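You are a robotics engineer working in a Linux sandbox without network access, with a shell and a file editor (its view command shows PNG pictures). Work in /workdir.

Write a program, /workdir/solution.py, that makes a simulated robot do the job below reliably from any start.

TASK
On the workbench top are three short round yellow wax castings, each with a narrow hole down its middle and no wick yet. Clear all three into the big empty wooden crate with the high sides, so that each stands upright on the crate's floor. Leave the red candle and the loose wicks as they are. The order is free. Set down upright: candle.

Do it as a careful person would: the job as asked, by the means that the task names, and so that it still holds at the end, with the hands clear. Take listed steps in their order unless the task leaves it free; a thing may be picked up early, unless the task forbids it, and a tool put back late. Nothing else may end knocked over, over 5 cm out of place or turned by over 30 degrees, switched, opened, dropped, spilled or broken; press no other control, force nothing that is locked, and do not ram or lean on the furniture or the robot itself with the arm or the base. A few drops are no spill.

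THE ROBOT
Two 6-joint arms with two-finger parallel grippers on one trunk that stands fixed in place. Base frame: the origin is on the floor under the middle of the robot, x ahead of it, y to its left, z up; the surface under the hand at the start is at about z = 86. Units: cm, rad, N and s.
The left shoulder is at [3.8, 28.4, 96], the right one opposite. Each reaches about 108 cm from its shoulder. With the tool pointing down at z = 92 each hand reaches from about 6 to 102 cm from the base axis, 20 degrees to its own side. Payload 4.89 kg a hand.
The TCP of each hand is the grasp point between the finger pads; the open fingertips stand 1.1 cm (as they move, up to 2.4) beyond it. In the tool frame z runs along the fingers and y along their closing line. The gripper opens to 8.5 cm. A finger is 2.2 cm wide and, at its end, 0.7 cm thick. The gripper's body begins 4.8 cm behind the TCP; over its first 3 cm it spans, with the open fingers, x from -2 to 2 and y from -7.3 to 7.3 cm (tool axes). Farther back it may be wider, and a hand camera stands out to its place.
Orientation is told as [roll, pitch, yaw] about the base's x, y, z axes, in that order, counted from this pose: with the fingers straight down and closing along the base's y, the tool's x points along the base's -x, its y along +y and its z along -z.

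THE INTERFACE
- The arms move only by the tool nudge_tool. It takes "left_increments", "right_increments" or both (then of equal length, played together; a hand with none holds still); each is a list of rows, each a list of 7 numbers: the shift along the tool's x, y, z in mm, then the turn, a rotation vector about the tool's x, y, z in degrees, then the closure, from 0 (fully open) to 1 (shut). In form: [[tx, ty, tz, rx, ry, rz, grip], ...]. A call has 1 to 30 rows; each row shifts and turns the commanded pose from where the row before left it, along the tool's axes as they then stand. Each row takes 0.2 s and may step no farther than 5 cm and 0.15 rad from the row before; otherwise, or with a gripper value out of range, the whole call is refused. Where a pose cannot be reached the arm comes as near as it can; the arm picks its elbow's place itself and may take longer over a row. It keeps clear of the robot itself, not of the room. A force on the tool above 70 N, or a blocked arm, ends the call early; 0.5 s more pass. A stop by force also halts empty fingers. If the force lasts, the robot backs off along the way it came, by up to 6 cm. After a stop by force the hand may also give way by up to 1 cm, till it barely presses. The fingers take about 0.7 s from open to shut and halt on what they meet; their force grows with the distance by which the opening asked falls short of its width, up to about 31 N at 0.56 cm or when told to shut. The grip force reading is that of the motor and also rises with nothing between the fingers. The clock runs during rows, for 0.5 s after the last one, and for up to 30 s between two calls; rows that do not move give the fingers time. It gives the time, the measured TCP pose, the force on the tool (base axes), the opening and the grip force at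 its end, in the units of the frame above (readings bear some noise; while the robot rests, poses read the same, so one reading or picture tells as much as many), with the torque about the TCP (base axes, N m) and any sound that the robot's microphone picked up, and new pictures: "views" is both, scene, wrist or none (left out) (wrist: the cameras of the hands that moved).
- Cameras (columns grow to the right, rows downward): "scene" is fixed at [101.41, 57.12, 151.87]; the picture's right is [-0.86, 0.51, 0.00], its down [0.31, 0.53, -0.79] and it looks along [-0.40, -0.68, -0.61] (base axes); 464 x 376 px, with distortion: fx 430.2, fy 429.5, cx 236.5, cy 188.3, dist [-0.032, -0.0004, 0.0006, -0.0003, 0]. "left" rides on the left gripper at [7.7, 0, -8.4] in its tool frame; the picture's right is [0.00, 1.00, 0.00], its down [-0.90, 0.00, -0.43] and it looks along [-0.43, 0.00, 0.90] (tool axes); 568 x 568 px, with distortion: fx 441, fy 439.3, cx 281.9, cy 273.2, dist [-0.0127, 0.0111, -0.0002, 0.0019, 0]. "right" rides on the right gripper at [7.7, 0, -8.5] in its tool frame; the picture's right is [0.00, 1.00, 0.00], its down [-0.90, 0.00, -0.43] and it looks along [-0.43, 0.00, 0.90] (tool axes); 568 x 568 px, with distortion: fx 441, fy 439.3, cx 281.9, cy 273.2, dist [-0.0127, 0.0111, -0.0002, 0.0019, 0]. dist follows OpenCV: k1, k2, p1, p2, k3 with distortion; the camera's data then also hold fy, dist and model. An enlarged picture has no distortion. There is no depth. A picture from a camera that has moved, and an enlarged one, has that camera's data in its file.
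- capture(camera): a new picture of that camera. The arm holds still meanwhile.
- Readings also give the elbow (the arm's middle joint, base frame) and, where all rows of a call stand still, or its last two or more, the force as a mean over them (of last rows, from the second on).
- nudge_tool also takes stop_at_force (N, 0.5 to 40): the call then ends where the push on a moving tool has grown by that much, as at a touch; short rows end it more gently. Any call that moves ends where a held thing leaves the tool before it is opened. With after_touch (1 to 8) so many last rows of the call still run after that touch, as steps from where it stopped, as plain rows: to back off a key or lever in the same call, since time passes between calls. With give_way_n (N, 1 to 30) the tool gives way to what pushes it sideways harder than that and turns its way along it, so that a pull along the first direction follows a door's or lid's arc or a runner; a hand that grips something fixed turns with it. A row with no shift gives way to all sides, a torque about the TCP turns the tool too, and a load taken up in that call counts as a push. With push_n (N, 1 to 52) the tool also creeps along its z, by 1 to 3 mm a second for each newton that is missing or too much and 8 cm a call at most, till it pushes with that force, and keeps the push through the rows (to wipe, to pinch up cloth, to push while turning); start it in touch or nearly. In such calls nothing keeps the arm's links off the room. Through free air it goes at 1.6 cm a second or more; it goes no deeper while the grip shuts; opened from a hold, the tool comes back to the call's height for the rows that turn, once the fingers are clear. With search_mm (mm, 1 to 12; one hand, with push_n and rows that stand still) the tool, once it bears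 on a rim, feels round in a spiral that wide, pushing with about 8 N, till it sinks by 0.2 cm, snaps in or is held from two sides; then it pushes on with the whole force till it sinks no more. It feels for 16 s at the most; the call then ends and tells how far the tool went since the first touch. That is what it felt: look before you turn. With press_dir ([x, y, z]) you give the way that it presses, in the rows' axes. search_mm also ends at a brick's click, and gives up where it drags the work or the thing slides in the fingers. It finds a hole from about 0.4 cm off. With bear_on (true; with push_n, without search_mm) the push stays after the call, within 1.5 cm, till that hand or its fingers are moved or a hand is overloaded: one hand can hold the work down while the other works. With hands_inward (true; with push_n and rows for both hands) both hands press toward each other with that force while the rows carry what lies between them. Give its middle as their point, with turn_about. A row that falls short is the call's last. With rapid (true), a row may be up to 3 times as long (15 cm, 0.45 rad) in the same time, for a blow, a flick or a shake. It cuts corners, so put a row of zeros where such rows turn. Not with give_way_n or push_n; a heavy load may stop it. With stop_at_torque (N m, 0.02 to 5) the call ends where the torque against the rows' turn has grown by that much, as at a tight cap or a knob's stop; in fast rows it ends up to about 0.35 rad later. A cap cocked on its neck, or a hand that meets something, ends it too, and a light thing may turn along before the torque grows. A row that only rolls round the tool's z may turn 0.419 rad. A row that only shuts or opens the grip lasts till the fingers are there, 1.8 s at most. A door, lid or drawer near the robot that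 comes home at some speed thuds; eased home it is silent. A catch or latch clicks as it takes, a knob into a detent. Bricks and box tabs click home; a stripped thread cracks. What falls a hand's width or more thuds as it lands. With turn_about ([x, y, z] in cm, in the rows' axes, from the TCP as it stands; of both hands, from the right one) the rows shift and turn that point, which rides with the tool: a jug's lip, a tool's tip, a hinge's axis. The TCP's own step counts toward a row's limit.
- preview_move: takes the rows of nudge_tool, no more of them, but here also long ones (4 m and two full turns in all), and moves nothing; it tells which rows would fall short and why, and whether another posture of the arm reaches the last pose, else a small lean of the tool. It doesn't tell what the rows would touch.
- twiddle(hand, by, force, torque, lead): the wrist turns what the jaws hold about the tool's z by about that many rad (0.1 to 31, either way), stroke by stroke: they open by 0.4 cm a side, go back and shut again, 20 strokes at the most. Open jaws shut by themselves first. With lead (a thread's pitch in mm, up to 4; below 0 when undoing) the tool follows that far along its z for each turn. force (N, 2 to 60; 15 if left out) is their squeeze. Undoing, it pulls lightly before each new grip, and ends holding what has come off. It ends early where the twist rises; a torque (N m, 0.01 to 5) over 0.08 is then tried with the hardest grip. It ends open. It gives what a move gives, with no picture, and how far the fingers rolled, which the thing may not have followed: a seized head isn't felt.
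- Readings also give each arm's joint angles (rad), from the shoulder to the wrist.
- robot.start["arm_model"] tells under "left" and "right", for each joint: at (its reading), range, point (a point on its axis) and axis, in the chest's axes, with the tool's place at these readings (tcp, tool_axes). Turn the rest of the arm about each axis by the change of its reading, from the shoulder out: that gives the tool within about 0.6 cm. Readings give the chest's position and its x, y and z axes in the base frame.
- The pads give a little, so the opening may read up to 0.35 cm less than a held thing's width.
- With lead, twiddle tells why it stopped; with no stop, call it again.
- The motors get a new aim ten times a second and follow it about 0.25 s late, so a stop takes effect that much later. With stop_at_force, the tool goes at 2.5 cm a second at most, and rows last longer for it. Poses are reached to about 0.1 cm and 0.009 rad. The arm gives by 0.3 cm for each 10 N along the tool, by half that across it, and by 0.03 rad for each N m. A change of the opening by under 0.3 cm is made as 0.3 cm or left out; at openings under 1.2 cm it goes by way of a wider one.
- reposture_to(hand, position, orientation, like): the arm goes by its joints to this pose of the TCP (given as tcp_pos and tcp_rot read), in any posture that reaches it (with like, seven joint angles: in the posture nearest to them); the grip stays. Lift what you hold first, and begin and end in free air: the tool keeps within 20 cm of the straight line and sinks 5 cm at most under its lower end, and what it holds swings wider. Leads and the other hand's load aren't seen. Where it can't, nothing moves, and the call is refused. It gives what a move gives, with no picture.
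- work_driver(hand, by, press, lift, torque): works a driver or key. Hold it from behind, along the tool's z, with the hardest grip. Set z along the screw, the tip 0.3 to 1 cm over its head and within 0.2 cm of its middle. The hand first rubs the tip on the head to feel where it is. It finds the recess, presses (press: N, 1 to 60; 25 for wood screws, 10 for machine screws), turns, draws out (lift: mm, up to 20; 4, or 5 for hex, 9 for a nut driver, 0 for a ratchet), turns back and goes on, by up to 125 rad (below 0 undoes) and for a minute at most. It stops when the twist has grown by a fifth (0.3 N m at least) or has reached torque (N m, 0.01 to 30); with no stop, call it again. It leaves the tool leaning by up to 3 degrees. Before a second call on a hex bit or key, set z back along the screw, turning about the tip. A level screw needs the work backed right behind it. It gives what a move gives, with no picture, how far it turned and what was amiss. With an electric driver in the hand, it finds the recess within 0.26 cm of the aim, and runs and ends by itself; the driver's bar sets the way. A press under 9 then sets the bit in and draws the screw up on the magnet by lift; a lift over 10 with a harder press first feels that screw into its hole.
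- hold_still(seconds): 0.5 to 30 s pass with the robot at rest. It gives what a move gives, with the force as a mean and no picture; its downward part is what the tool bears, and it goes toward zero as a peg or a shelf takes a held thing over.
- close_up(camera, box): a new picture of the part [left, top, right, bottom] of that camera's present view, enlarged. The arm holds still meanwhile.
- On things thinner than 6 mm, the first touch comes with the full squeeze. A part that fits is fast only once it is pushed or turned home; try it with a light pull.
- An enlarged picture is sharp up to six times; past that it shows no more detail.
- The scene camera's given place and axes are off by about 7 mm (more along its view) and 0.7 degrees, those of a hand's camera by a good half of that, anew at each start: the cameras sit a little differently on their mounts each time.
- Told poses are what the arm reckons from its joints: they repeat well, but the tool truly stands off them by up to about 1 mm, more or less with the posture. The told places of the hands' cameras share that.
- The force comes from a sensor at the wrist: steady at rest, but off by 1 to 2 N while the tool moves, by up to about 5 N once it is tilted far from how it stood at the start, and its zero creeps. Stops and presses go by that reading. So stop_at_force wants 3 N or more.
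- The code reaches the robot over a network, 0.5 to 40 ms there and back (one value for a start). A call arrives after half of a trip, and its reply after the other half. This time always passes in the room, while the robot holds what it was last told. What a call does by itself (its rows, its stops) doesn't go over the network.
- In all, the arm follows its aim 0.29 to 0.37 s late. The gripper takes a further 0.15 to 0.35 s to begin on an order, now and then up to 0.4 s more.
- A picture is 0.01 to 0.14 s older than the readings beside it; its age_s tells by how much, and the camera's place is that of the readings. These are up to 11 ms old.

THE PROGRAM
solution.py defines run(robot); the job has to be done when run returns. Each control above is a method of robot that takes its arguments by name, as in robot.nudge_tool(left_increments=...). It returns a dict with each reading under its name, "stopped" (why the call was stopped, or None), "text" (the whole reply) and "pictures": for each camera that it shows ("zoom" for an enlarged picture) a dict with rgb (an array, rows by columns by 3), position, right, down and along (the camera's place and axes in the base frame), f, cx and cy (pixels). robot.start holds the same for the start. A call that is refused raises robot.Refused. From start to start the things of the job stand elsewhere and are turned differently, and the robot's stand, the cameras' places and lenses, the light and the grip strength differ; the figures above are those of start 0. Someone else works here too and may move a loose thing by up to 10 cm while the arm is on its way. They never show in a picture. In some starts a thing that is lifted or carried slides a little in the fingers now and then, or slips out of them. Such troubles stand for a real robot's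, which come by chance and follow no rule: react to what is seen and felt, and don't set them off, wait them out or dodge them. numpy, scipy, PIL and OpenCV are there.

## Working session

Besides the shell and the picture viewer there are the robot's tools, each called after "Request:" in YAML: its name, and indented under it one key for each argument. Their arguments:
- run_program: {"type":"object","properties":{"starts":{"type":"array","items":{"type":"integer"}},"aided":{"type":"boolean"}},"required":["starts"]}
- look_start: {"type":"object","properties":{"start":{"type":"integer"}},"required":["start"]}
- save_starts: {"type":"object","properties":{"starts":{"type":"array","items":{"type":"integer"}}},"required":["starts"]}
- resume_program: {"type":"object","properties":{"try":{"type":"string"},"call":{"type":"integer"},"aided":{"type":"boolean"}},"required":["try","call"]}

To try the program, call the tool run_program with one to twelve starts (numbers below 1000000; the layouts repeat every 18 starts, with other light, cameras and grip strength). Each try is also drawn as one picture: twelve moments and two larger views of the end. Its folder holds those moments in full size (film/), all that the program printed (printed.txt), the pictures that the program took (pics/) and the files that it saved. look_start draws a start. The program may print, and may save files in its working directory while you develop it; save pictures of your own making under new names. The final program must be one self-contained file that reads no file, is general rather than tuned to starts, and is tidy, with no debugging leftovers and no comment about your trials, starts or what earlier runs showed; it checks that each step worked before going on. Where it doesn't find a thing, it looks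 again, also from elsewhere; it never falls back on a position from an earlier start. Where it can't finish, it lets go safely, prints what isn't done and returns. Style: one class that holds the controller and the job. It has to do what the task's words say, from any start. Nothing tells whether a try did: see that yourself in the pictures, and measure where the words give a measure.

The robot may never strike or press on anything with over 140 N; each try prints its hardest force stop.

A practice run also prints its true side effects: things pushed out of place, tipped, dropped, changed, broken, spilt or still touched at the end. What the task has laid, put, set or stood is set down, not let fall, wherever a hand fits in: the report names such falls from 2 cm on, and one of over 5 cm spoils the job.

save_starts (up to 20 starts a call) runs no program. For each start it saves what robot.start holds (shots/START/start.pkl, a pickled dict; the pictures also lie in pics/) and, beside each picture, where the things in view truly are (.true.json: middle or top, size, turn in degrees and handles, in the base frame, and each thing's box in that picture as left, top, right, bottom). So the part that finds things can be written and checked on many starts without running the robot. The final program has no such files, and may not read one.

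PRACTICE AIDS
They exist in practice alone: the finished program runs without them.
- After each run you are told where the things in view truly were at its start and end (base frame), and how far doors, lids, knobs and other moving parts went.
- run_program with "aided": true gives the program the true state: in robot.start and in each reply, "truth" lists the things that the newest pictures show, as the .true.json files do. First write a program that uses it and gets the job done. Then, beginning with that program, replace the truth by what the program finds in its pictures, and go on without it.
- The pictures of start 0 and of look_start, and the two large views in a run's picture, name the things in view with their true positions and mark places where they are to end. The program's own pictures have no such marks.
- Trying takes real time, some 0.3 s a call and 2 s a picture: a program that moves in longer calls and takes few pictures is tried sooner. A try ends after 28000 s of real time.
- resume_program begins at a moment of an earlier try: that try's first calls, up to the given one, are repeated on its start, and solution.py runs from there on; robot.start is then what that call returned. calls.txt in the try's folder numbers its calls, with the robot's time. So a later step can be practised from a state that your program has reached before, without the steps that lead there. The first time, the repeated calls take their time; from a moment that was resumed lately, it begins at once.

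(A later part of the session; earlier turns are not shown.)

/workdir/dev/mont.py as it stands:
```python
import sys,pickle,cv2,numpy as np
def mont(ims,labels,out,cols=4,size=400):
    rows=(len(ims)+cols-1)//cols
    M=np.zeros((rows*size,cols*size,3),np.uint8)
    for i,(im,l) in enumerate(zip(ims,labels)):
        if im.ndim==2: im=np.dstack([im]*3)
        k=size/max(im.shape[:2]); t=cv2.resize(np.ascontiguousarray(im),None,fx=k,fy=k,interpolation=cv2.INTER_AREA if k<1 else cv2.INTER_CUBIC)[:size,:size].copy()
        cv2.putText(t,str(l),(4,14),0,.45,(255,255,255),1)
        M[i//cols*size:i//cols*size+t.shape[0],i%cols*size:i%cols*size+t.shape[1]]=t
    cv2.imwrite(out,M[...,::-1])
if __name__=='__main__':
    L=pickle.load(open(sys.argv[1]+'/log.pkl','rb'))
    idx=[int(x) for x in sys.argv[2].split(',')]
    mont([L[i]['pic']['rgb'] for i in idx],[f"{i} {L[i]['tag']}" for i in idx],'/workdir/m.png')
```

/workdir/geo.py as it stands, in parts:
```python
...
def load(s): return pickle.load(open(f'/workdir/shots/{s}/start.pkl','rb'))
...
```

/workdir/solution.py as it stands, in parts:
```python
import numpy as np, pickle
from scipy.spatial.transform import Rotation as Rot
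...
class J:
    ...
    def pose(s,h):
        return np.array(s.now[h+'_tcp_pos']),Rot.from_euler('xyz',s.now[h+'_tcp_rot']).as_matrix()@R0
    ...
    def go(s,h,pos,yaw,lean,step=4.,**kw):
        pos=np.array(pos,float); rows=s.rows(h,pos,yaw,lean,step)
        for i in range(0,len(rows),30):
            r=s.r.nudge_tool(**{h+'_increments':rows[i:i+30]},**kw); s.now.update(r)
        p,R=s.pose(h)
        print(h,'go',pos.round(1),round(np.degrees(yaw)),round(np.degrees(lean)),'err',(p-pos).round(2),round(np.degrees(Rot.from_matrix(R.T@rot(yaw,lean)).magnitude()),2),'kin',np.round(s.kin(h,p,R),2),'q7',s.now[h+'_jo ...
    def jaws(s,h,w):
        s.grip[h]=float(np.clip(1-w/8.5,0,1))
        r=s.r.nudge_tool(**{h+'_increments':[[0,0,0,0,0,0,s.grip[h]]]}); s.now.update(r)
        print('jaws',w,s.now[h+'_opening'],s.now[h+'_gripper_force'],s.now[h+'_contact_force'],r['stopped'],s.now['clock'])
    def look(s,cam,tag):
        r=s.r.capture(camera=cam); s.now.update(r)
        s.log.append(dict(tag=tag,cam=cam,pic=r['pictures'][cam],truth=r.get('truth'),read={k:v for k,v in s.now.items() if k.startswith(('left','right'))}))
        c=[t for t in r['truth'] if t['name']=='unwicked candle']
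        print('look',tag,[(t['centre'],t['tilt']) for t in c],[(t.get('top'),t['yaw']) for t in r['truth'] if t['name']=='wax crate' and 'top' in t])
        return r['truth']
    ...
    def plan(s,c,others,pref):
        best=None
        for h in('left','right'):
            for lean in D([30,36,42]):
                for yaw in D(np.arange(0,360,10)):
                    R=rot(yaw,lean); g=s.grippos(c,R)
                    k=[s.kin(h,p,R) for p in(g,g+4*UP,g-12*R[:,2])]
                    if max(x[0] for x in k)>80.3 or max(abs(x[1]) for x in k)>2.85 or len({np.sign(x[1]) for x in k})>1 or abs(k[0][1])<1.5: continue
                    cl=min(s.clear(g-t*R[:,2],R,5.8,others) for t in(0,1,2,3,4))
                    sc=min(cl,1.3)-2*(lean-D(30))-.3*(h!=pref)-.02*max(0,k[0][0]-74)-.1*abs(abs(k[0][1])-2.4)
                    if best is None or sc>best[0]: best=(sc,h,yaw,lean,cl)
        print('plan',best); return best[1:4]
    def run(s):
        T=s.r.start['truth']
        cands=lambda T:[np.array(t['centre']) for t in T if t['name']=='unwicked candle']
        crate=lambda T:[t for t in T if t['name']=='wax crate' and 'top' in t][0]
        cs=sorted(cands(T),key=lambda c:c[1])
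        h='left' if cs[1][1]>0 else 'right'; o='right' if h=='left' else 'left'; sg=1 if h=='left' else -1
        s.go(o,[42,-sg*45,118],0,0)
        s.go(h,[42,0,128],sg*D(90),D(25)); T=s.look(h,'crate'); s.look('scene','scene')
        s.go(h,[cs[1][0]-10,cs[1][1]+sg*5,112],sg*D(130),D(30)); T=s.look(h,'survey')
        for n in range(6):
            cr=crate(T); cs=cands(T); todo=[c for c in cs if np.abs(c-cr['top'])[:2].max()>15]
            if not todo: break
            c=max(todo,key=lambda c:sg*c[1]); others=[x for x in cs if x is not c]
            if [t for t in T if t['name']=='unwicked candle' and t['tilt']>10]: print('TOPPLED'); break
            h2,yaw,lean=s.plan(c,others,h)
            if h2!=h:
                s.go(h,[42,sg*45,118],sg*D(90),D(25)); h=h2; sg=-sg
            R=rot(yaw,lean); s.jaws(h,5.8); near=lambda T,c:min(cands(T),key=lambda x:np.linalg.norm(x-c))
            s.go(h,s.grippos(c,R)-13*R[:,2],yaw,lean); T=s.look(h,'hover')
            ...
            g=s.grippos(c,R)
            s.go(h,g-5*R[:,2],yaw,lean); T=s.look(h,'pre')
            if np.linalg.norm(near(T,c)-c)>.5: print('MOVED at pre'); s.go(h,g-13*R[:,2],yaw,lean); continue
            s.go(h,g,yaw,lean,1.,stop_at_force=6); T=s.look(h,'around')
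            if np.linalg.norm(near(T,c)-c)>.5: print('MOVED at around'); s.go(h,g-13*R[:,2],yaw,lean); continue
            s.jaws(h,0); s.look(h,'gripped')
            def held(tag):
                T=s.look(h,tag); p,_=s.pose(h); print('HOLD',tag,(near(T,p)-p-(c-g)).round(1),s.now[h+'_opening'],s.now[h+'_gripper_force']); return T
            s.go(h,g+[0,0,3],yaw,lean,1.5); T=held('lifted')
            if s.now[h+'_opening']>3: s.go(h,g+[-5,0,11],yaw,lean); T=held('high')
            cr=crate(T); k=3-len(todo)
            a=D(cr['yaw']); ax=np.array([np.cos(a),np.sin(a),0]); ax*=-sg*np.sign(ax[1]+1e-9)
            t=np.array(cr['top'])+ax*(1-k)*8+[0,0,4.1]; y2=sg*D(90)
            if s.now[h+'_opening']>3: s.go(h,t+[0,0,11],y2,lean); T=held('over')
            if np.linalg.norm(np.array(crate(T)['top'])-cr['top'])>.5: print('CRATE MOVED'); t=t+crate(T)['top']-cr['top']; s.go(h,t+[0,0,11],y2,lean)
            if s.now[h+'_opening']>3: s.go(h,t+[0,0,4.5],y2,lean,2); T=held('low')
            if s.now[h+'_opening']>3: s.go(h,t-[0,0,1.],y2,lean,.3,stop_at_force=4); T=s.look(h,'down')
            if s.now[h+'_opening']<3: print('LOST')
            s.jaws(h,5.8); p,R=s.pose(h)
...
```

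View /workdir/m.png

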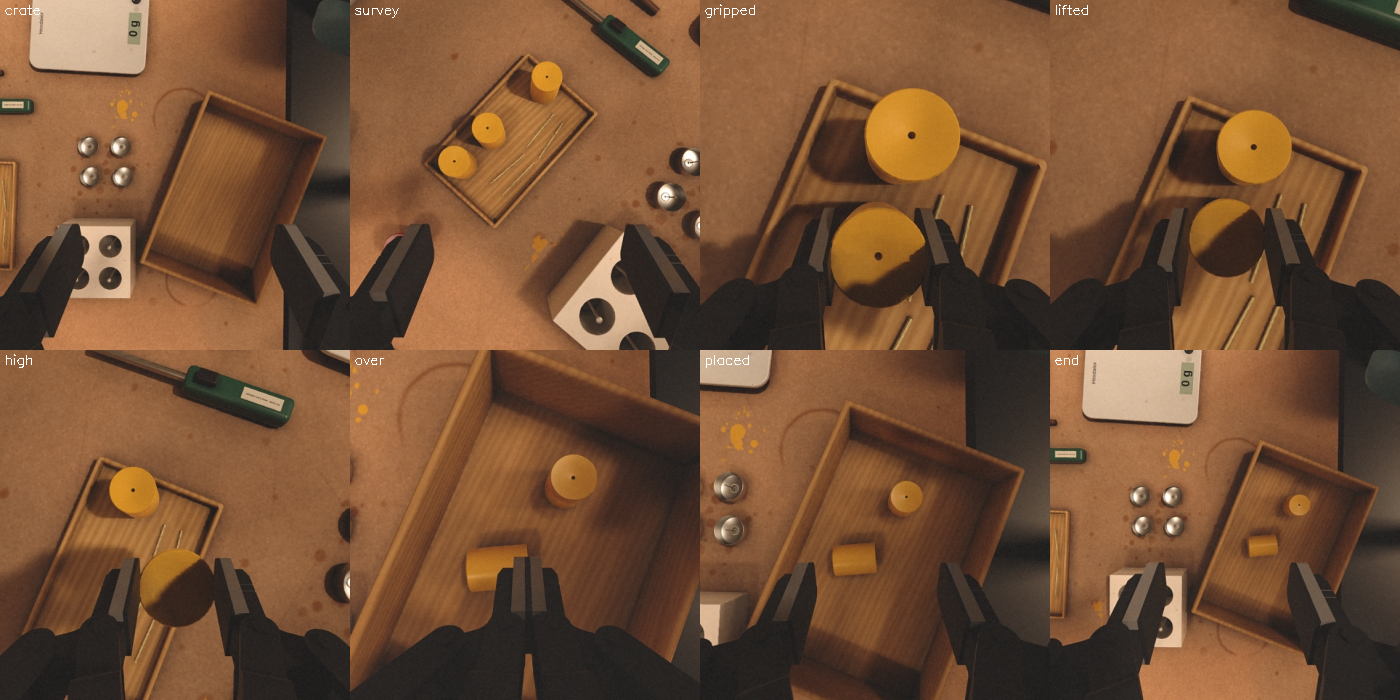

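```bash
cd /workdir; python3 - <<'E'
s=open('solution.py').read()
s=s.replace("import numpy as np, pickle","import numpy as np, pickle, builtins\nLOG=open('log.txt','w')\ndef print(*a): builtins.print(*a,file=LOG,flush=True)")
s=s.replace("or abs(k[0][1])<1.5: continue","or k[0][1]*(1 if h=='left' else -1)<1.5: continue")
s=s.replace("""            s.go(h,g+[0,0,3],yaw,lean,1.5); T=held('lifted')
            if s.now[h+'_opening']>3: s.go(h,g+[-5,0,11],yaw,lean); T=held('high')
""","""            s.go(h,g+[-1,0,11],yaw,lean,3); T=held('high')
            if s.now[h+'_opening']>3 and (near(T,s.pose(h)[0])-s.pose(h)[0]-(c-g))[2]<-1:
                s.go(h,g+[0,0,4.5],yaw,lean,2); s.go(h,g-[0,0,1.],yaw,lean,.3,stop_at_force=4); s.jaws(h,5.8); s.go(h,g-13*R[:,2],yaw,lean); T=s.look(h,'regrip'); continue
""")
s=s.replace("range(6):\n            cr=","range(9):\n            cr=")
open('solution.py','w').write(s)
E
```

```text
(no output)
```

Request:
run_program:
  starts: [0,6,7,8,9,10,12,15]
  aided: true

```text
start 0: the program ran to its end; ended at 81 s after 75 calls; force stops 0; side effects: none; picture: runs/004_start0/film.png
truly, at the start (base frame, cm): unwicked candle middle [96.8, 8.0, 89.0], turned -90.0 degrees; wax crate top [44.3, 4.1, 86.3], turned 90.0 degrees; unwicked candle middle [96.4, 2.4, 89.0], turned -59.0 degrees; unwicked candle middle [95.4, -4.9, 89.0], turned -18.0 degrees; kitchen scale tare button middle [64.1, -40.1, 87.9], slid to -0.0 (shut 0.0, open 0.2); wicked tealight cup middle [66.9, -12.3, 87.3], turned -90.0 degrees; nail middle [67.7, 10.8, 90.2], turned -90.0 degrees; kitchen scale middle [73.0, -35.0, 86.9], turned -93.0 degrees; wax crate middle [44.3, 4.1, 89.5], turned 90.0 degrees; wicked tealight cup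 middle [66.5, -6.5, 87.3], turned -90.0 degrees; nail middle [67.7, 5.2, 90.2], turned -90.0 degrees; wicked tealight cup middle [73.1, -12.3, 87.3], turned -90.0 degrees; nail middle [73.3, 10.8, 90.2], turned -90.0 degrees; silicone candle mould middle [70.5, 8.0, 89.4], turned -90.0 degrees; wicked tealight cup middle [72.7, -6.5, 87.3], turned -90.0 degrees; nail middle [73.3, 5.2, 90.2], turned -90.0 degrees
truly, at the end (base frame, cm): unwicked candle middle [44.3, -4.1, 89.0], turned -120.0 degrees; wax crate top [44.3, 4.1, 86.3], turned 90.0 degrees; unwicked candle middle [44.4, 3.9, 89.0], turned -102.0 degrees; unwicked candle middle [44.4, 11.9, 89.0], turned -71.0 degrees; kitchen scale tare button middle [64.1, -40.1, 87.9], slid to -0.0 (shut 0.0, open 0.2); wax crate middle [44.3, 4.1, 89.5], turned 90.0 degrees; kitchen scale middle [73.0, -35.0, 86.9], turned -93.0 degrees
truly, parts that move: kitchen scale tare button slides from 0 (shut) to 2 (open) mm: -0 at the start, -0 to -0 on the way, -0 at the end; second mould cavity slides from 0 (shut) to 0 (open) mm: -0 at the start, -0 to -0 on the way, -0 at the end; fourth mould cavity slides from 0 (shut) to 0 (open) mm: -0 at the start, -0 to -0 on the way, -0 at the end; third mould cavity slides from 0 (shut) to 0 (open) mm: -0 at the start, -0 to -0 on the way, -0 at the end; lighter trigger slides from 0 (shut) to 5 (open) mm: -0 at the start, -0 to -0 on the way, -0 at the end

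start 6: the program ran to its end; ended at 76 s after 69 calls; force stops 0; side effects: none; picture: runs/004_start6/film.png
truly, at the start (base frame, cm): unwicked candle middle [81.8, 13.0, 89.0], turned -90.0 degrees; unwicked candle middle [81.4, 7.4, 89.0], turned -59.0 degrees; unwicked candle middle [80.0, -2.1, 89.0], turned -67.0 degrees; nail middle [52.7, 15.8, 90.2], turned -90.0 degrees; nail middle [58.3, 15.8, 90.2], turned -90.0 degrees; nail middle [52.7, 10.2, 90.2], turned -90.0 degrees; silicone candle mould middle [55.5, 13.0, 89.4], turned -90.0 degrees; first mould cavity middle [52.7, 15.8, 87.1], slid to -0.0 (shut 0.0, open 0.0); kitchen scale middle [58.0, -30.0, 86.9], turned -93.0 degrees; nail middle [58.3, 10.2, 90.2], turned -90.0 degrees; third mould cavity middle [58.3, 15.8, 87.1], slid to -0.0 (shut 0.0, open 0.0); second mould cavity middle [52.7, 10.2, 87.1], slid to -0.0 (shut 0.0, open 0.0); wicked tealight cup middle [58.1, -7.3, 87.3], turned -90.0 degrees; wicked tealight cup middle [51.9, -7.3, 87.3], turned -90.0 degrees; kitchen scale tare button middle [49.1, -35.1, 87.9], slid to -0.0 (shut 0.0, open 0.2); long gas lighter middle [79.5, -15.0, 87.0], turned -90.0 degrees
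truly, at the end (base frame, cm): unwicked candle middle [28.9, -5.7, 89.0], turned -103.0 degrees; wax crate top [31.7, 2.1, 86.3], turned -111.0 degrees; unwicked candle middle [31.8, 1.8, 89.0], turned -83.0 degrees; unwicked candle middle [34.7, 9.5, 89.0], turned -102.0 degrees; kitchen scale tare button middle [49.1, -35.1, 87.9], slid to -0.0 (shut 0.0, open 0.2); kitchen scale middle [58.0, -30.0, 86.9], turned -93.0 degrees; nail middle [52.7, 10.2, 90.2], turned -90.0 degrees; wax crate middle [31.7, 2.1, 89.5], turned -111.0 degrees; nail middle [52.7, 15.8, 90.2], turned -90.0 degrees; wicked tealight cup middle [51.5, -1.5, 87.3], turned -90.0 degrees; silicone candle mould middle [55.5, 13.0, 89.4], turned -90.0 degrees; wicked tealight cup middle [51.9, -7.3, 87.3], turned -90.0 degrees; second mould cavity middle [52.7, 10.2, 87.1], slid to -0.0 (shut 0.0, open 0.0); nail middle [58.3, 15.8, 90.2], turned -90.0 degrees; wicked tealight cup middle [57.7, -1.5, 87.3], turned -90.0 degrees
truly, parts that move: first mould cavity slides from 0 (shut) to 0 (open) mm: -0 at the start, -0 to -0 on the way, -0 at the end; third mould cavity slides from 0 (shut) to 0 (open) mm: -0 at the start, -0 to -0 on the way, -0 at the end; second mould cavity slides from 0 (shut) to 0 (open) mm: -0 at the start, -0 to -0 on the way, -0 at the end; kitchen scale tare button slides from 0 (shut) to 2 (open) mm: -0 at the start, -0 to -0 on the way, -0 at the end; fourth mould cavity slides from 0 (shut) to 0 (open) mm: -0 at the start, -0 to -0 on the way, -0 at the end; lighter trigger slides from 0 (shut) to 5 (open) mm: -0 at the start, -0 to -0 on the way, -0 at the end

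start 7: the program ran to its end; ended at 81 s after 69 calls; force stops 0; side effects: none; picture: runs/004_start7/film.png
truly, at the start (base frame, cm): unwicked candle middle [91.8, 13.0, 89.0], turned -90.0 degrees; wax crate top [44.0, 0.0, 86.3], turned -90.0 degrees; unwicked candle middle [91.4, 7.4, 89.0], turned -59.0 degrees; unwicked candle middle [89.4, 0.8, 89.0], turned -10.0 degrees; nail middle [62.7, 15.8, 90.2], turned -90.0 degrees; nail middle [68.3, 15.8, 90.2], turned -90.0 degrees; nail middle [62.7, 10.2, 90.2], turned -90.0 degrees; silicone candle mould middle [65.5, 13.0, 89.4], turned -90.0 degrees; first mould cavity middle [62.7, 15.8, 87.1], slid to -0.0 (shut 0.0, open 0.0); nail middle [68.3, 10.2, 90.2], turned -90.0 degrees; third mould cavity middle [68.3, 15.8, 87.1], slid to -0.0 (shut 0.0, open 0.0); second mould cavity middle [62.7, 10.2, 87.1], slid to -0.0 (shut 0.0, open 0.0); kitchen scale tare button middle [59.1, -35.1, 87.9], slid to -0.0 (shut 0.0, open 0.2); fourth mould cavity middle [68.3, 10.2, 87.1], slid to -0.0 (shut 0.0, open 0.0); wicked tealight cup middle [61.9, -7.3, 87.3], turned -90.0 degrees; kitchen scale middle [68.0, -30.0, 86.9], turned -93.0 degrees
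truly, at the end (base frame, cm): unwicked candle middle [43.9, -8.3, 89.0], turned -109.0 degrees; wax crate top [44.0, 0.0, 86.3], turned -90.0 degrees; unwicked candle middle [44.1, -0.3, 89.0], turned -99.0 degrees; unwicked candle middle [44.0, 7.7, 89.0], turned -40.0 degrees; kitchen scale tare button middle [59.1, -35.1, 87.9], slid to -0.0 (shut 0.0, open 0.2); wax crate middle [44.0, 0.0, 89.5], turned -90.0 degrees; kitchen scale middle [68.0, -30.0, 86.9], turned -93.0 degrees; nail middle [62.7, 10.2, 90.2], turned -90.0 degrees
truly, parts that move: first mould cavity slides from 0 (shut) to 0 (open) mm: -0 at the start, -0 to -0 on the way, -0 at the end; third mould cavity slides from 0 (shut) to 0 (open) mm: -0 at the start, -0 to -0 on the way, -0 at the end; second mould cavity slides from 0 (shut) to 0 (open) mm: -0 at the start, -0 to -0 on the way, -0 at the end; kitchen scale tare button slides from 0 (shut) to 2 (open) mm: -0 at the start, -0 to -0 on the way, -0 at the end; fourth mould cavity slides from 0 (shut) to 0 (open) mm: -0 at the start, -0 to -0 on the way, -0 at the end; lighter trigger slides from 0 (shut) to 5 (open) mm: -0 at the start, -0 to -0 on the way, -0 at the end

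start 8: the program ran to its end; ended at 90 s after 83 calls; force stops 0; side effects: none; picture: runs/004_start8/film.png
truly, at the start (base frame, cm): unwicked candle middle [91.8, 8.0, 89.0], turned -90.0 degrees; wax crate top [43.6, -4.3, 86.3], turned -91.0 degrees; unwicked candle middle [91.4, 2.4, 89.0], turned -59.0 degrees; unwicked candle middle [91.5, -3.9, 89.0], turned 179.0 degrees; nail middle [62.7, 10.8, 90.2], turned -90.0 degrees; nail middle [62.7, 5.2, 90.2], turned -90.0 degrees; nail middle [68.3, 10.8, 90.2], turned -90.0 degrees; silicone candle mould middle [65.5, 8.0, 89.4], turned -90.0 degrees; first mould cavity middle [62.7, 10.8, 87.1], slid to -0.0 (shut 0.0, open 0.0); second mould cavity middle [62.7, 5.2, 87.1], slid to -0.0 (shut 0.0, open 0.0); kitchen scale tare button middle [59.1, -40.1, 87.9], slid to -0.0 (shut 0.0, open 0.2); wicked tealight cup middle [61.9, -12.3, 87.3], turned -90.0 degrees; wax crate middle [43.6, -4.3, 89.5], turned -91.0 degrees; kitchen scale middle [68.0, -35.0, 86.9], turned -93.0 degrees; wicked tealight cup middle [61.5, -6.5, 87.3], turned -90.0 degrees; wicked tealight cup middle [68.1, -12.3, 87.3], turned -90.0 degrees
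truly, at the end (base frame, cm): unwicked candle middle [43.5, -12.4, 89.0], turned -110.0 degrees; wax crate top [43.6, -4.3, 86.3], turned -91.0 degrees; unwicked candle middle [43.7, -4.4, 89.0], turned -84.0 degrees; unwicked candle middle [43.7, 3.5, 89.0], turned 149.0 degrees; kitchen scale tare button middle [59.1, -40.1, 87.9], slid to -0.0 (shut 0.0, open 0.2); wax crate middle [43.6, -4.3, 89.5], turned -91.0 degrees; kitchen scale middle [68.0, -35.0, 86.9], turned -93.0 degrees; nail middle [62.7, 5.2, 90.2], turned -90.0 degrees; nail middle [62.7, 10.8, 90.2], turned -90.0 degrees
truly, parts that move: first mould cavity slides from 0 (shut) to 0 (open) mm: -0 at the start, -0 to -0 on the way, -0 at the end; second mould cavity slides from 0 (shut) to 0 (open) mm: -0 at the start, -0 to -0 on the way, -0 at the end; kitchen scale tare button slides from 0 (shut) to 2 (open) mm: -0 at the start, -0 to -0 on the way, -0 at the end; fourth mould cavity slides from 0 (shut) to 0 (open) mm: -0 at the start, -0 to -0 on the way, -0 at the end; third mould cavity slides from 0 (shut) to 0 (open) mm: -0 at the start, -0 to -0 on the way, -0 at the end; lighter trigger slides from 0 (shut) to 5 (open) mm: -0 at the start, -0 to -0 on the way, -0 at the end

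start 9: the program ran to its end; ended at 79 s after 69 calls; force stops 0; side effects: none; picture: runs/004_start9/film.png
truly, at the start (base frame, cm): unwicked candle middle [81.8, -2.0, 89.0], turned -90.0 degrees; wax crate top [32.6, -4.2, 86.3], turned 90.0 degrees; unwicked candle middle [81.4, -7.6, 89.0], turned -59.0 degrees; unwicked candle middle [81.0, -13.2, 89.0], turned -28.0 degrees; nail middle [52.7, 0.8, 90.2], turned -90.0 degrees; nail middle [58.3, 0.8, 90.2], turned -90.0 degrees; silicone candle mould middle [55.5, -2.0, 89.4], turned -90.0 degrees; nail middle [52.7, -4.8, 90.2], turned -90.0 degrees; nail middle [58.3, -4.8, 90.2], turned -90.0 degrees; first mould cavity middle [52.7, 0.8, 87.1], slid to -0.0 (shut 0.0, open 0.0); third mould cavity middle [58.3, 0.8, 87.1], slid to -0.0 (shut 0.0, open 0.0); wicked tealight cup middle [58.1, -22.3, 87.3], turned -90.0 degrees; wicked tealight cup middle [51.9, -22.3, 87.3], turned -90.0 degrees; wicked tealight cup middle [57.7, -16.5, 87.3], turned -90.0 degrees; wicked tealight cup middle [51.5, -16.5, 87.3], turned -90.0 degrees; second mould cavity middle [52.7, -4.8, 87.1], slid to -0.0 (shut 0.0, open 0.0)
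truly, at the end (base frame, cm): unwicked candle middle [32.6, -12.0, 89.0], turned -60.0 degrees; wax crate top [32.6, -4.2, 86.3], turned 90.0 degrees; unwicked candle middle [32.7, -4.2, 89.0], turned -29.0 degrees; unwicked candle middle [32.7, 4.0, 89.0], turned 2.0 degrees; enamel saucepan middle [60.6, 44.5, 90.4], turned 52.0 degrees; nail middle [52.7, 0.8, 90.2], turned -90.0 degrees; nail middle [52.7, -4.8, 90.2], turned -90.0 degrees; nail middle [58.3, 0.8, 90.2], turned -90.0 degrees; wax crate middle [32.6, -4.2, 89.5], turned 90.0 degrees; nail middle [58.3, -4.8, 90.2], turned -90.0 degrees; silicone candle mould middle [55.5, -2.0, 89.4], turned -90.0 degrees; first mould cavity middle [52.7, 0.8, 87.1], slid to -0.0 (shut 0.0, open 0.0); second mould cavity middle [52.7, -4.8, 87.1], slid to -0.0 (shut 0.0, open 0.0); third mould cavity middle [58.3, 0.8, 87.1], slid to -0.0 (shut 0.0, open 0.0); fourth mould cavity middle [58.3, -4.8, 87.1], slid to -0.0 (shut 0.0, open 0.0)
truly, parts that move: first mould cavity slides from 0 (shut) to 0 (open) mm: -0 at the start, -0 to -0 on the way, -0 at the end; third mould cavity slides from 0 (shut) to 0 (open) mm: -0 at the start, -0 to -0 on the way, -0 at the end; second mould cavity slides from 0 (shut) to 0 (open) mm: -0 at the start, -0 to -0 on the way, -0 at the end; fourth mould cavity slides from 0 (shut) to 0 (open) mm: -0 at the start, -0 to -0 on the way, -0 at the end; lighter trigger slides from 0 (shut) to 5 (open) mm: -0 at the start, -0 to -0 on the way, -0 at the end

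start 10: the program ran to its end; ended at 83 s after 75 calls; force stops 0; side effects: none; picture: runs/004_start10/film.png
truly, at the start (base frame, cm): unwicked candle middle [90.7, 8.6, 89.0], turned -92.0 degrees; wax crate top [41.9, -17.9, 86.3], turned -91.0 degrees; unwicked candle middle [91.4, 2.4, 89.0], turned -59.0 degrees; unwicked candle middle [92.7, -4.8, 89.0], turned -157.0 degrees; nail middle [62.7, 10.8, 90.2], turned -90.0 degrees; wax crate middle [41.9, -17.9, 89.5], turned -91.0 degrees; nail middle [62.7, 5.2, 90.2], turned -90.0 degrees; kitchen scale tare button middle [59.1, -40.1, 87.9], slid to -0.0 (shut 0.0, open 0.2); nail middle [68.3, 10.8, 90.2], turned -90.0 degrees; silicone candle mould middle [65.5, 8.0, 89.4], turned -90.0 degrees; first mould cavity middle [62.7, 10.8, 87.1], slid to -0.0 (shut 0.0, open 0.0); wicked tealight cup middle [61.9, -12.3, 87.3], turned -90.0 degrees; kitchen scale middle [68.0, -35.0, 86.9], turned -93.0 degrees; nail middle [68.3, 5.2, 90.2], turned -90.0 degrees; second mould cavity middle [62.7, 5.2, 87.1], slid to -0.0 (shut 0.0, open 0.0); wicked tealight cup middle [68.1, -12.3, 87.3], turned -90.0 degrees
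truly, at the end (base frame, cm): unwicked candle middle [41.7, -26.1, 89.0], turned -132.0 degrees; wax crate top [41.9, -17.9, 86.3], turned -91.0 degrees; unwicked candle middle [41.9, -18.1, 89.0], turned -89.0 degrees; unwicked candle middle [42.0, -10.1, 89.0], turned 173.0 degrees; kitchen scale tare button middle [59.1, -40.1, 87.9], slid to -0.0 (shut 0.0, open 0.2); wax crate middle [41.9, -17.9, 89.5], turned -91.0 degrees; kitchen scale middle [68.0, -35.0, 86.9], turned -93.0 degrees; nail middle [62.7, 5.2, 90.2], turned -90.0 degrees; nail middle [62.7, 10.8, 90.2], turned -90.0 degrees
truly, parts that move: kitchen scale tare button slides from 0 (shut) to 2 (open) mm: -0 at the start, -0 to -0 on the way, -0 at the end; first mould cavity slides from 0 (shut) to 0 (open) mm: -0 at the start, -0 to -0 on the way, -0 at the end; second mould cavity slides from 0 (shut) to 0 (open) mm: -0 at the start, -0 to -0 on the way, -0 at the end; fourth mould cavity slides from 0 (shut) to 0 (open) mm: -0 at the start, -0 to -0 on the way, -0 at the end; third mould cavity slides from 0 (shut) to 0 (open) mm: -0 at the start, -0 to -0 on the way, -0 at the end; dial turns from 0 (shut) to 355 (open) degrees: 0 at the start, 0 to 0 on the way, 0 at the end; lighter trigger slides from 0 (shut) to 5 (open) mm: -0 at the start, -0 to -0 on the way, -0 at the end

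start 12: the program ran to its end; ended at 76 s after 69 calls; force stops 0; side effects: none; picture: runs/004_start12/film.png
truly, at the start (base frame, cm): unwicked candle middle [91.8, 13.0, 89.0], turned -90.0 degrees; wax crate top [41.8, 0.6, 86.3], turned 87.0 degrees; unwicked candle middle [91.4, 7.4, 89.0], turned -59.0 degrees; unwicked candle middle [92.8, -2.0, 89.0], turned -81.0 degrees; nail middle [62.7, 15.8, 90.2], turned -90.0 degrees; nail middle [68.3, 15.8, 90.2], turned -90.0 degrees; first mould cavity middle [62.7, 15.8, 87.1], slid to -0.0 (shut 0.0, open 0.0); silicone candle mould middle [65.5, 13.0, 89.4], turned -90.0 degrees; nail middle [62.7, 10.2, 90.2], turned -90.0 degrees; nail middle [68.3, 10.2, 90.2], turned -90.0 degrees; battery cap middle [82.1, 38.2, 87.0], turned 167.0 degrees; enamel saucepan middle [70.6, 59.5, 90.4], turned 52.0 degrees; probe thermometer middle [77.5, 42.8, 86.6], turned 167.0 degrees; kitchen scale tare button middle [59.1, -35.1, 87.9], slid to -0.0 (shut 0.0, open 0.2); red candle middle [90.0, 25.0, 89.2], turned -90.0 degrees; kitchen scale middle [68.0, -30.0, 86.9], turned -93.0 degrees
truly, at the end (base frame, cm): unwicked candle middle [41.4, -7.6, 89.0], turned -110.0 degrees; wax crate top [41.8, 0.6, 86.3], turned 87.0 degrees; unwicked candle middle [41.9, 0.3, 89.0], turned -102.0 degrees; unwicked candle middle [42.3, 8.1, 89.0], turned -121.0 degrees; kitchen scale tare button middle [59.1, -35.1, 87.9], slid to -0.0 (shut 0.0, open 0.2); wax crate middle [41.8, 0.6, 89.5], turned 87.0 degrees; kitchen scale middle [68.0, -30.0, 86.9], turned -93.0 degrees; nail middle [62.7, 10.2, 90.2], turned -90.0 degrees
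truly, parts that move: first mould cavity slides from 0 (shut) to 0 (open) mm: -0 at the start, -0 to -0 on the way, -0 at the end; kitchen scale tare button slides from 0 (shut) to 2 (open) mm: -0 at the start, -0 to -0 on the way, -0 at the end; fourth mould cavity slides from 0 (shut) to 0 (open) mm: -0 at the start, -0 to -0 on the way, -0 at the end; lighter trigger slides from 0 (shut) to 5 (open) mm: -0 at the start, -0 to -0 on the way, -0 at the end; third mould cavity slides from 0 (shut) to 0 (open) mm: -0 at the start, -0 to -0 on the way, -0 at the end; dial turns from 0 (shut) to 355 (open) degrees: 0 at the start, 0 to 0 on the way, 0 at the end

start 15: the program ran to its end; ended at 82 s after 69 calls; force stops 0; side effects: none; picture: runs/004_start15/film.png
truly, at the start (base frame, cm): unwicked candle middle [91.8, 13.0, 89.0], turned -90.0 degrees; wax crate top [43.9, 16.5, 86.3], turned -97.0 degrees; unwicked candle middle [91.4, 7.4, 89.0], turned -59.0 degrees; unwicked candle middle [91.0, 1.8, 89.0], turned -28.0 degrees; wax crate middle [43.9, 16.5, 89.5], turned -97.0 degrees; nail middle [62.7, 15.8, 90.2], turned -90.0 degrees; wicked tealight cup middle [61.9, -7.3, 87.3], turned -90.0 degrees; wicked tealight cup middle [68.1, -7.3, 87.3], turned -90.0 degrees; nail middle [62.7, 10.2, 90.2], turned -90.0 degrees; kitchen scale middle [68.0, -30.0, 86.9], turned -93.0 degrees; wicked tealight cup middle [61.5, -1.5, 87.3], turned -90.0 degrees; kitchen scale tare button middle [59.1, -35.1, 87.9], slid to -0.0 (shut 0.0, open 0.2); nail middle [68.3, 15.8, 90.2], turned -90.0 degrees; silicone candle mould middle [65.5, 13.0, 89.4], turned -90.0 degrees; wicked tealight cup middle [67.7, -1.5, 87.3], turned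 -90.0 degrees; nail middle [68.3, 10.2, 90.2], turned -90.0 degrees
truly, at the end (base frame, cm): unwicked candle middle [43.0, 8.5, 89.0], turned -104.0 degrees; wax crate top [43.9, 16.5, 86.3], turned -97.0 degrees; unwicked candle middle [44.0, 16.0, 89.0], turned -78.0 degrees; unwicked candle middle [44.9, 24.4, 89.0], turned -76.0 degrees; kitchen scale tare button middle [59.1, -35.1, 87.9], slid to -0.0 (shut 0.0, open 0.2); wax crate middle [43.9, 16.5, 89.5], turned -97.0 degrees; kitchen scale middle [68.0, -30.0, 86.9], turned -93.0 degrees; nail middle [62.7, 10.2, 90.2], turned -90.0 degrees
truly, parts that move: kitchen scale tare button slides from 0 (shut) to 2 (open) mm: -0 at the start, -0 to -0 on the way, -0 at the end; fourth mould cavity slides from 0 (shut) to 0 (open) mm: -0 at the start, -0 to -0 on the way, -0 at the end; third mould cavity slides from 0 (shut) to 0 (open) mm: -0 at the start, -0 to -0 on the way, -0 at the end; dial turns from 0 (shut) to 355 (open) degrees: 0 at the start, 0 to 0 on the way, 0 at the end; lighter trigger slides from 0 (shut) to 5 (open) mm: -0 at the start, -0 to -0 on the way, -0 at the end
```

```bash
cd /workdir; for s in 0 6 7 8 9 10 12 15; do echo "== $s: $(grep -E 'MOVED|HOLD|LOST' runs/004_start$s/log.txt | awk '/HOLD/{gsub(/[\[\]]/," "); printf "%s:%s(%s) ", substr($2,1,1),$5,$7; next}{printf "%s ",$0}')"; done; grep -A2 -B1 MOVED runs/004_start8/log.txt runs/004_start10/log.txt runs/004_start0/log.txt| grep look | cut -c1-130;  grep -h 'look survey' runs/004_start8/log.txt runs/004_start10/log.txt | cut -c1-100
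```

```text
== 0: h:-0.(31.0) o:-0.(30.9) l:0.1(30.3) h:-0.(30.7) o:-0.4(30.3) l:-0.4(31.1) MOVED at pre h:0.1(30.6) o:0.1(30.5) l:0.1(31.4) 
== 6: h:-1.(37.8) o:-1.3(38.4) l:-1.3(37.6) h:0.(38.2) o:-0.1(37.6) l:-0.1(37.5) h:-0.(38.0) o:-0.2(38.4) l:-0.2(37.6) 
== 7: h:0.1(35.7) o:0.(35.5) l:0.(36.3) h:0.1(35.6) o:0.2(35.3) l:0.1(35.9) h:-0.2(35.9) o:-0.(35.0) l:-0.(34.9) 
== 8: h:-0.(23.7) o:0.(23.8) l:0.(24.3) h:-10.9(17.6) LOST h:0.(22.9) o:0.1(22.6) l:-0.(23.2) h:-0.(24.2) o:0.(24.0) l:-0.1(23.2) 
== 9: h:0.1(24.9) o:0.1(24.5) l:0.1(24.6) h:-0.(25.3) o:0.(24.5) l:-0.(24.9) h:-0.(25.0) o:-0.(24.4) l:-0.1(25.0) 
== 10: h:0.(26.0) o:0.(26.4) l:-0.(27.1) MOVED at pre h:-0.(27.0) o:0.(26.6) l:-0.1(26.2) h:0.(26.8) o:0.(25.9) l:0.(26.2) 
== 12: h:-0.1(31.0) o:-0.1(30.7) l:-0.1(30.9) h:0.(30.4) o:-0.7(30.8) l:-0.7(30.3) h:0.(31.3) o:-0.7(30.6) l:-0.6(30.5) 
== 15: h:-0.1(37.4) o:-0.1(36.8) l:-0.1(37.1) h:-0.1(36.8) o:-0.4(37.4) l:-0.8(36.6) h:-0.(37.2) o:-0.(37.0) l:-0.1(36.6) 
runs/004_start10/log.txt-look pre [([41.7, -26.1, 89.0], 0), ([89.7, 4.9, 89.0], 0), ([92.7, -4.8, 89.0], 0)] [([41.9, -17.9, 86.3
runs/004_start0/log.txt-look pre [([44.3, -4.1, 89.0], 0), ([44.4, 3.9, 89.0], 0), ([96.4, -2.1, 89.0], 0)] [([44.3, 4.1, 86.3], 9
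look survey [([91.8, 8.0, 89.0], 0), ([91.4, 2.4, 89.0], 0), ([91.5, -3.9, 89.0], 0)] [([43.6, -4.3,
look survey [([90.7, 8.6, 89.0], 0), ([91.4, 2.4, 89.0], 0), ([92.7, -4.8, 89.0], 0)] [([41.9, -17.9
```

```bash
cd /workdir; cat > dev/common.py <<'E'
import pickle,glob,cv2,numpy as np,sys
sys.path.insert(0,'/workdir/dev'); sys.path.insert(0,'/workdir')
from mont import mont
def proj(p,P):
    P=np.asarray(P,float)-p['position']
    zz=P@p['along'];x=P@p['right']/zz;y=P@p['down']/zz
    k1,k2,p1,p2,k3=p['dist'];r2=x*x+y*y;f=1+k1*r2+k2*r2*r2
    return np.stack([p['f']*(x*f+2*p1*x*y+p2*(r2+2*x*x))+p['cx'],p['fy']*(y*f+p1*(r2+2*y*y)+2*p2*x*y)+p['cy']],-1)
def logs(pat='00[2-4]_*'):
    for d in sorted(glob.glob('/workdir/runs/'+pat)):
        if d.endswith('003_start5'): continue
        yield d.split('/')[-1],pickle.load(open(d+'/log.pkl','rb'))
def cands(e): return [t for t in e['truth'] if t['name']=='unwicked candle']
def crate(e):
    c=[t for t in e['truth'] if t['name']=='wax crate' and 'top' in t]
    return c[0] if c else None
E
python3 - <<'E'
import sys; sys.path.insert(0,'dev')
from common import *
ims=[];lab=[]
for n,L in logs():
    if n not in('004_start9','003_start2','004_start15','003_start1'): continue
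    for tag in('survey','placed','end'):
        e=[e for e in L if e['tag']==tag][-1]; rgb=e['pic']['rgb']
        f=cv2.GaussianBlur(rgb.astype('f4'),(0,0),1.2)+4
        y=np.log(f[...,1]/f[...,2]); r=np.log(f[...,0]/f[...,1])
        ims+= [rgb,np.clip((y-0.9*r+.4)*170,0,255).astype('u1')]; lab+=[n,'y']
mont(ims,lab,'m.png',6,280)
for n,L in logs():
    out=[]
    for tag in('survey','end'):
        e=[e for e in L if e['tag']==tag][-1]; p=e['pic']; f=cv2.GaussianBlur(p['rgb'].astype('f4'),(0,0),1.5)
        c=np.array(sorted(t['centre'] for t in cands(e))[1])
        for P in ([c+[.9,0,2.6],c+[-4,2.5,-2.6],c+[-14,0,-3]] if tag=='survey' else [c+[.9,0,2.6],c+[5,3,-2.6]]):
            u,v=proj(p,P).astype(int)
            if 0<=u<568 and 0<=v<568:
                R,G,B=f[v,u]; out.append('%3d %3d %3d y%.2f r%.2f'%(R,G,B,np.log((G+4)/(B+4)),np.log((R+4)/(G+4))))
    print(n[4:].ljust(8),' | '.join(out))
E
```

```text
start0   208 142  37 y1.26 r0.38 | 160 107  53 y0.65 r0.39 | 143  98  61 y0.45 r0.36 | 158 105  39 y0.91 r0.40 | 121  76  44 y0.52 r0.44
start1   161 102  36 y0.98 r0.44 | 132  84  47 y0.53 r0.44 | 110  72  47 y0.40 r0.41 | 172 123  68 y0.56 r0.33 | 114  71  41 y0.50 r0.46
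start2   237 157  41 y1.28 r0.40 | 190 134  71 y0.61 r0.34 | 169 115  71 y0.46 r0.37 | 180 119  41 y1.00 r0.40 | 142  91  50 y0.57 r0.43
start3   198 125  33 y1.24 r0.44 | 148  92  45 y0.67 r0.45 | 149  96  58 y0.48 r0.42 | 183 120  48 y0.87 r0.41 | 137  84  45 y0.59 r0.47
start4   208 137  37 y1.23 r0.40 | 164 110  56 y0.64 r0.38 | 156 105  65 y0.45 r0.39 | 187 125  42 y1.03 r0.39 | 152 100  53 y0.61 r0.41
start6   222 149  42 y1.20 r0.39 | 169 112  60 y0.60 r0.40 | 146  99  64 y0.41 r0.38 | 180 120  45 y0.92 r0.39 | 135  86  47 y0.56 r0.44
start0   210 143  38 y1.24 r0.38 | 160 108  56 y0.61 r0.39 | 144  99  62 y0.43 r0.36 | 154 100  38 y0.89 r0.42 | 129  84  49 y0.49 r0.41
start10  200 134  37 y1.21 r0.39 | 147  97  51 y0.60 r0.40 | 137  93  62 y0.39 r0.37 | 186 133  67 y0.65 r0.33 | 148  97  53 y0.56 r0.40
start12  191 130  39 y1.13 r0.37 | 131  86  48 y0.54 r0.41 | 127  86  56 y0.41 r0.37 | 156 104  43 y0.83 r0.39 | 121  78  45 y0.50 r0.42
start15  211 142  41 y1.17 r0.39 | 152 100  53 y0.60 r0.41 | 137  93  58 y0.45 r0.37 | 163 112  46 y0.84 r0.36 | 136  90  48 y0.58 r0.40
start6   223 150  42 y1.19 r0.39 | 172 116  62 y0.59 r0.39 | 146  98  63 y0.42 r0.38 | 171 109  37 y1.00 r0.44 | 133  86  50 y0.51 r0.42
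start7   205 136  37 y1.22 r0.40 | 142  97  52 y0.59 r0.37 | 134  90  57 y0.43 r0.38 | 142  89  32 y0.94 r0.45 | 115  72  40 y0.53 r0.44
start8   214 143  40 y1.20 r0.39 | 157 103  54 y0.61 r0.41 | 147  98  62 y0.44 r0.39 | 193 136  62 y0.75 r0.34 | 150  99  54 y0.58 r0.40
start9   149  93  33 y0.96 r0.46 | 124  83  46 y0.56 r0.38 | 116  75  47 y0.43 r0.42 | 129  80  32 y0.83 r0.46 |  93  57  36 y0.42 r0.47
```

View /workdir/m.png

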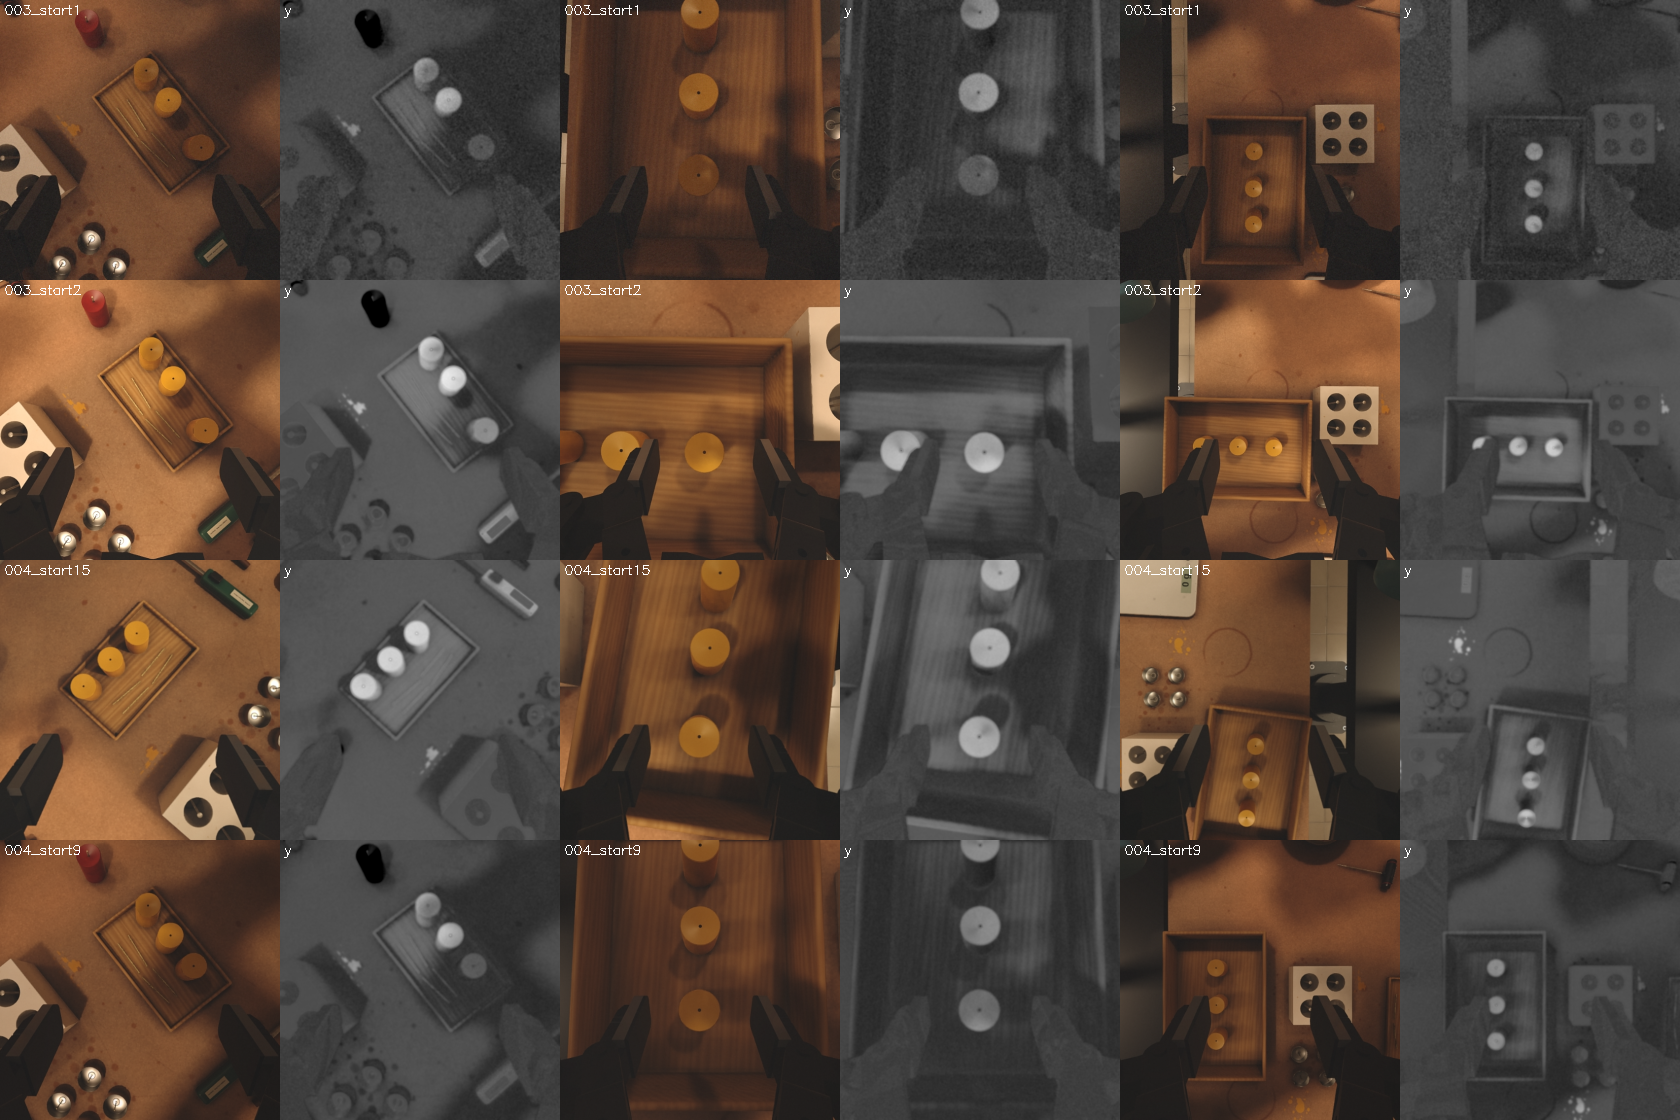

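```bash
cd /workdir; python3 - <<'E'
import sys; sys.path.insert(0,'dev')
from common import *
ims=[];lab=[]
S=[('004_start9','survey',-1),('003_start1','placed',-1),('003_start2','end',-1),('003_start6','placed',-1),('002_start0','over',0),('003_start1','over',1),('004_start9','around',0),('004_start10','end',0)]
A=dict(logs())
for n,tag,k in S:
        e=[e for e in A[n] if e['tag']==tag][k]; rgb=e['pic']['rgb']
        f=cv2.GaussianBlur(rgb.astype('f4'),(0,0),1.5)
        b0=np.percentile(f.reshape(-1,3),1,axis=0); print(n,tag,b0.round(1))
        g=f-b0+np.array([2,1,1]); w=1-g[...,2]/np.maximum(g[...,0],1)
        l=(f/255)**2.2-(b0/255)**2.2*.9; w2=1-np.clip(l[...,2]/np.maximum(l[...,0],1e-4),0,1)**.4545
        ims+= [rgb,np.clip((w-.6)/.4*255,0,255).astype('u1'),np.clip((w2-.5)/.45*255,0,255).astype('u1')]; lab+=[n,'w','w2']
mont(ims,lab,'m.png',6,280)
E
```

```text
004_start9 survey [29.9 27.7 26.5]
003_start1 placed [31.8 30.  29.3]
003_start2 end [33.1 31.8 30.6]
003_start6 placed [32.8 30.6 29. ]
002_start0 over [30.5 30.5 29.6]
003_start1 over [29.9 28.5 27.8]
004_start9 around [29.2 27.2 25.9]
004_start10 end [27.9 27.  26.4]
```

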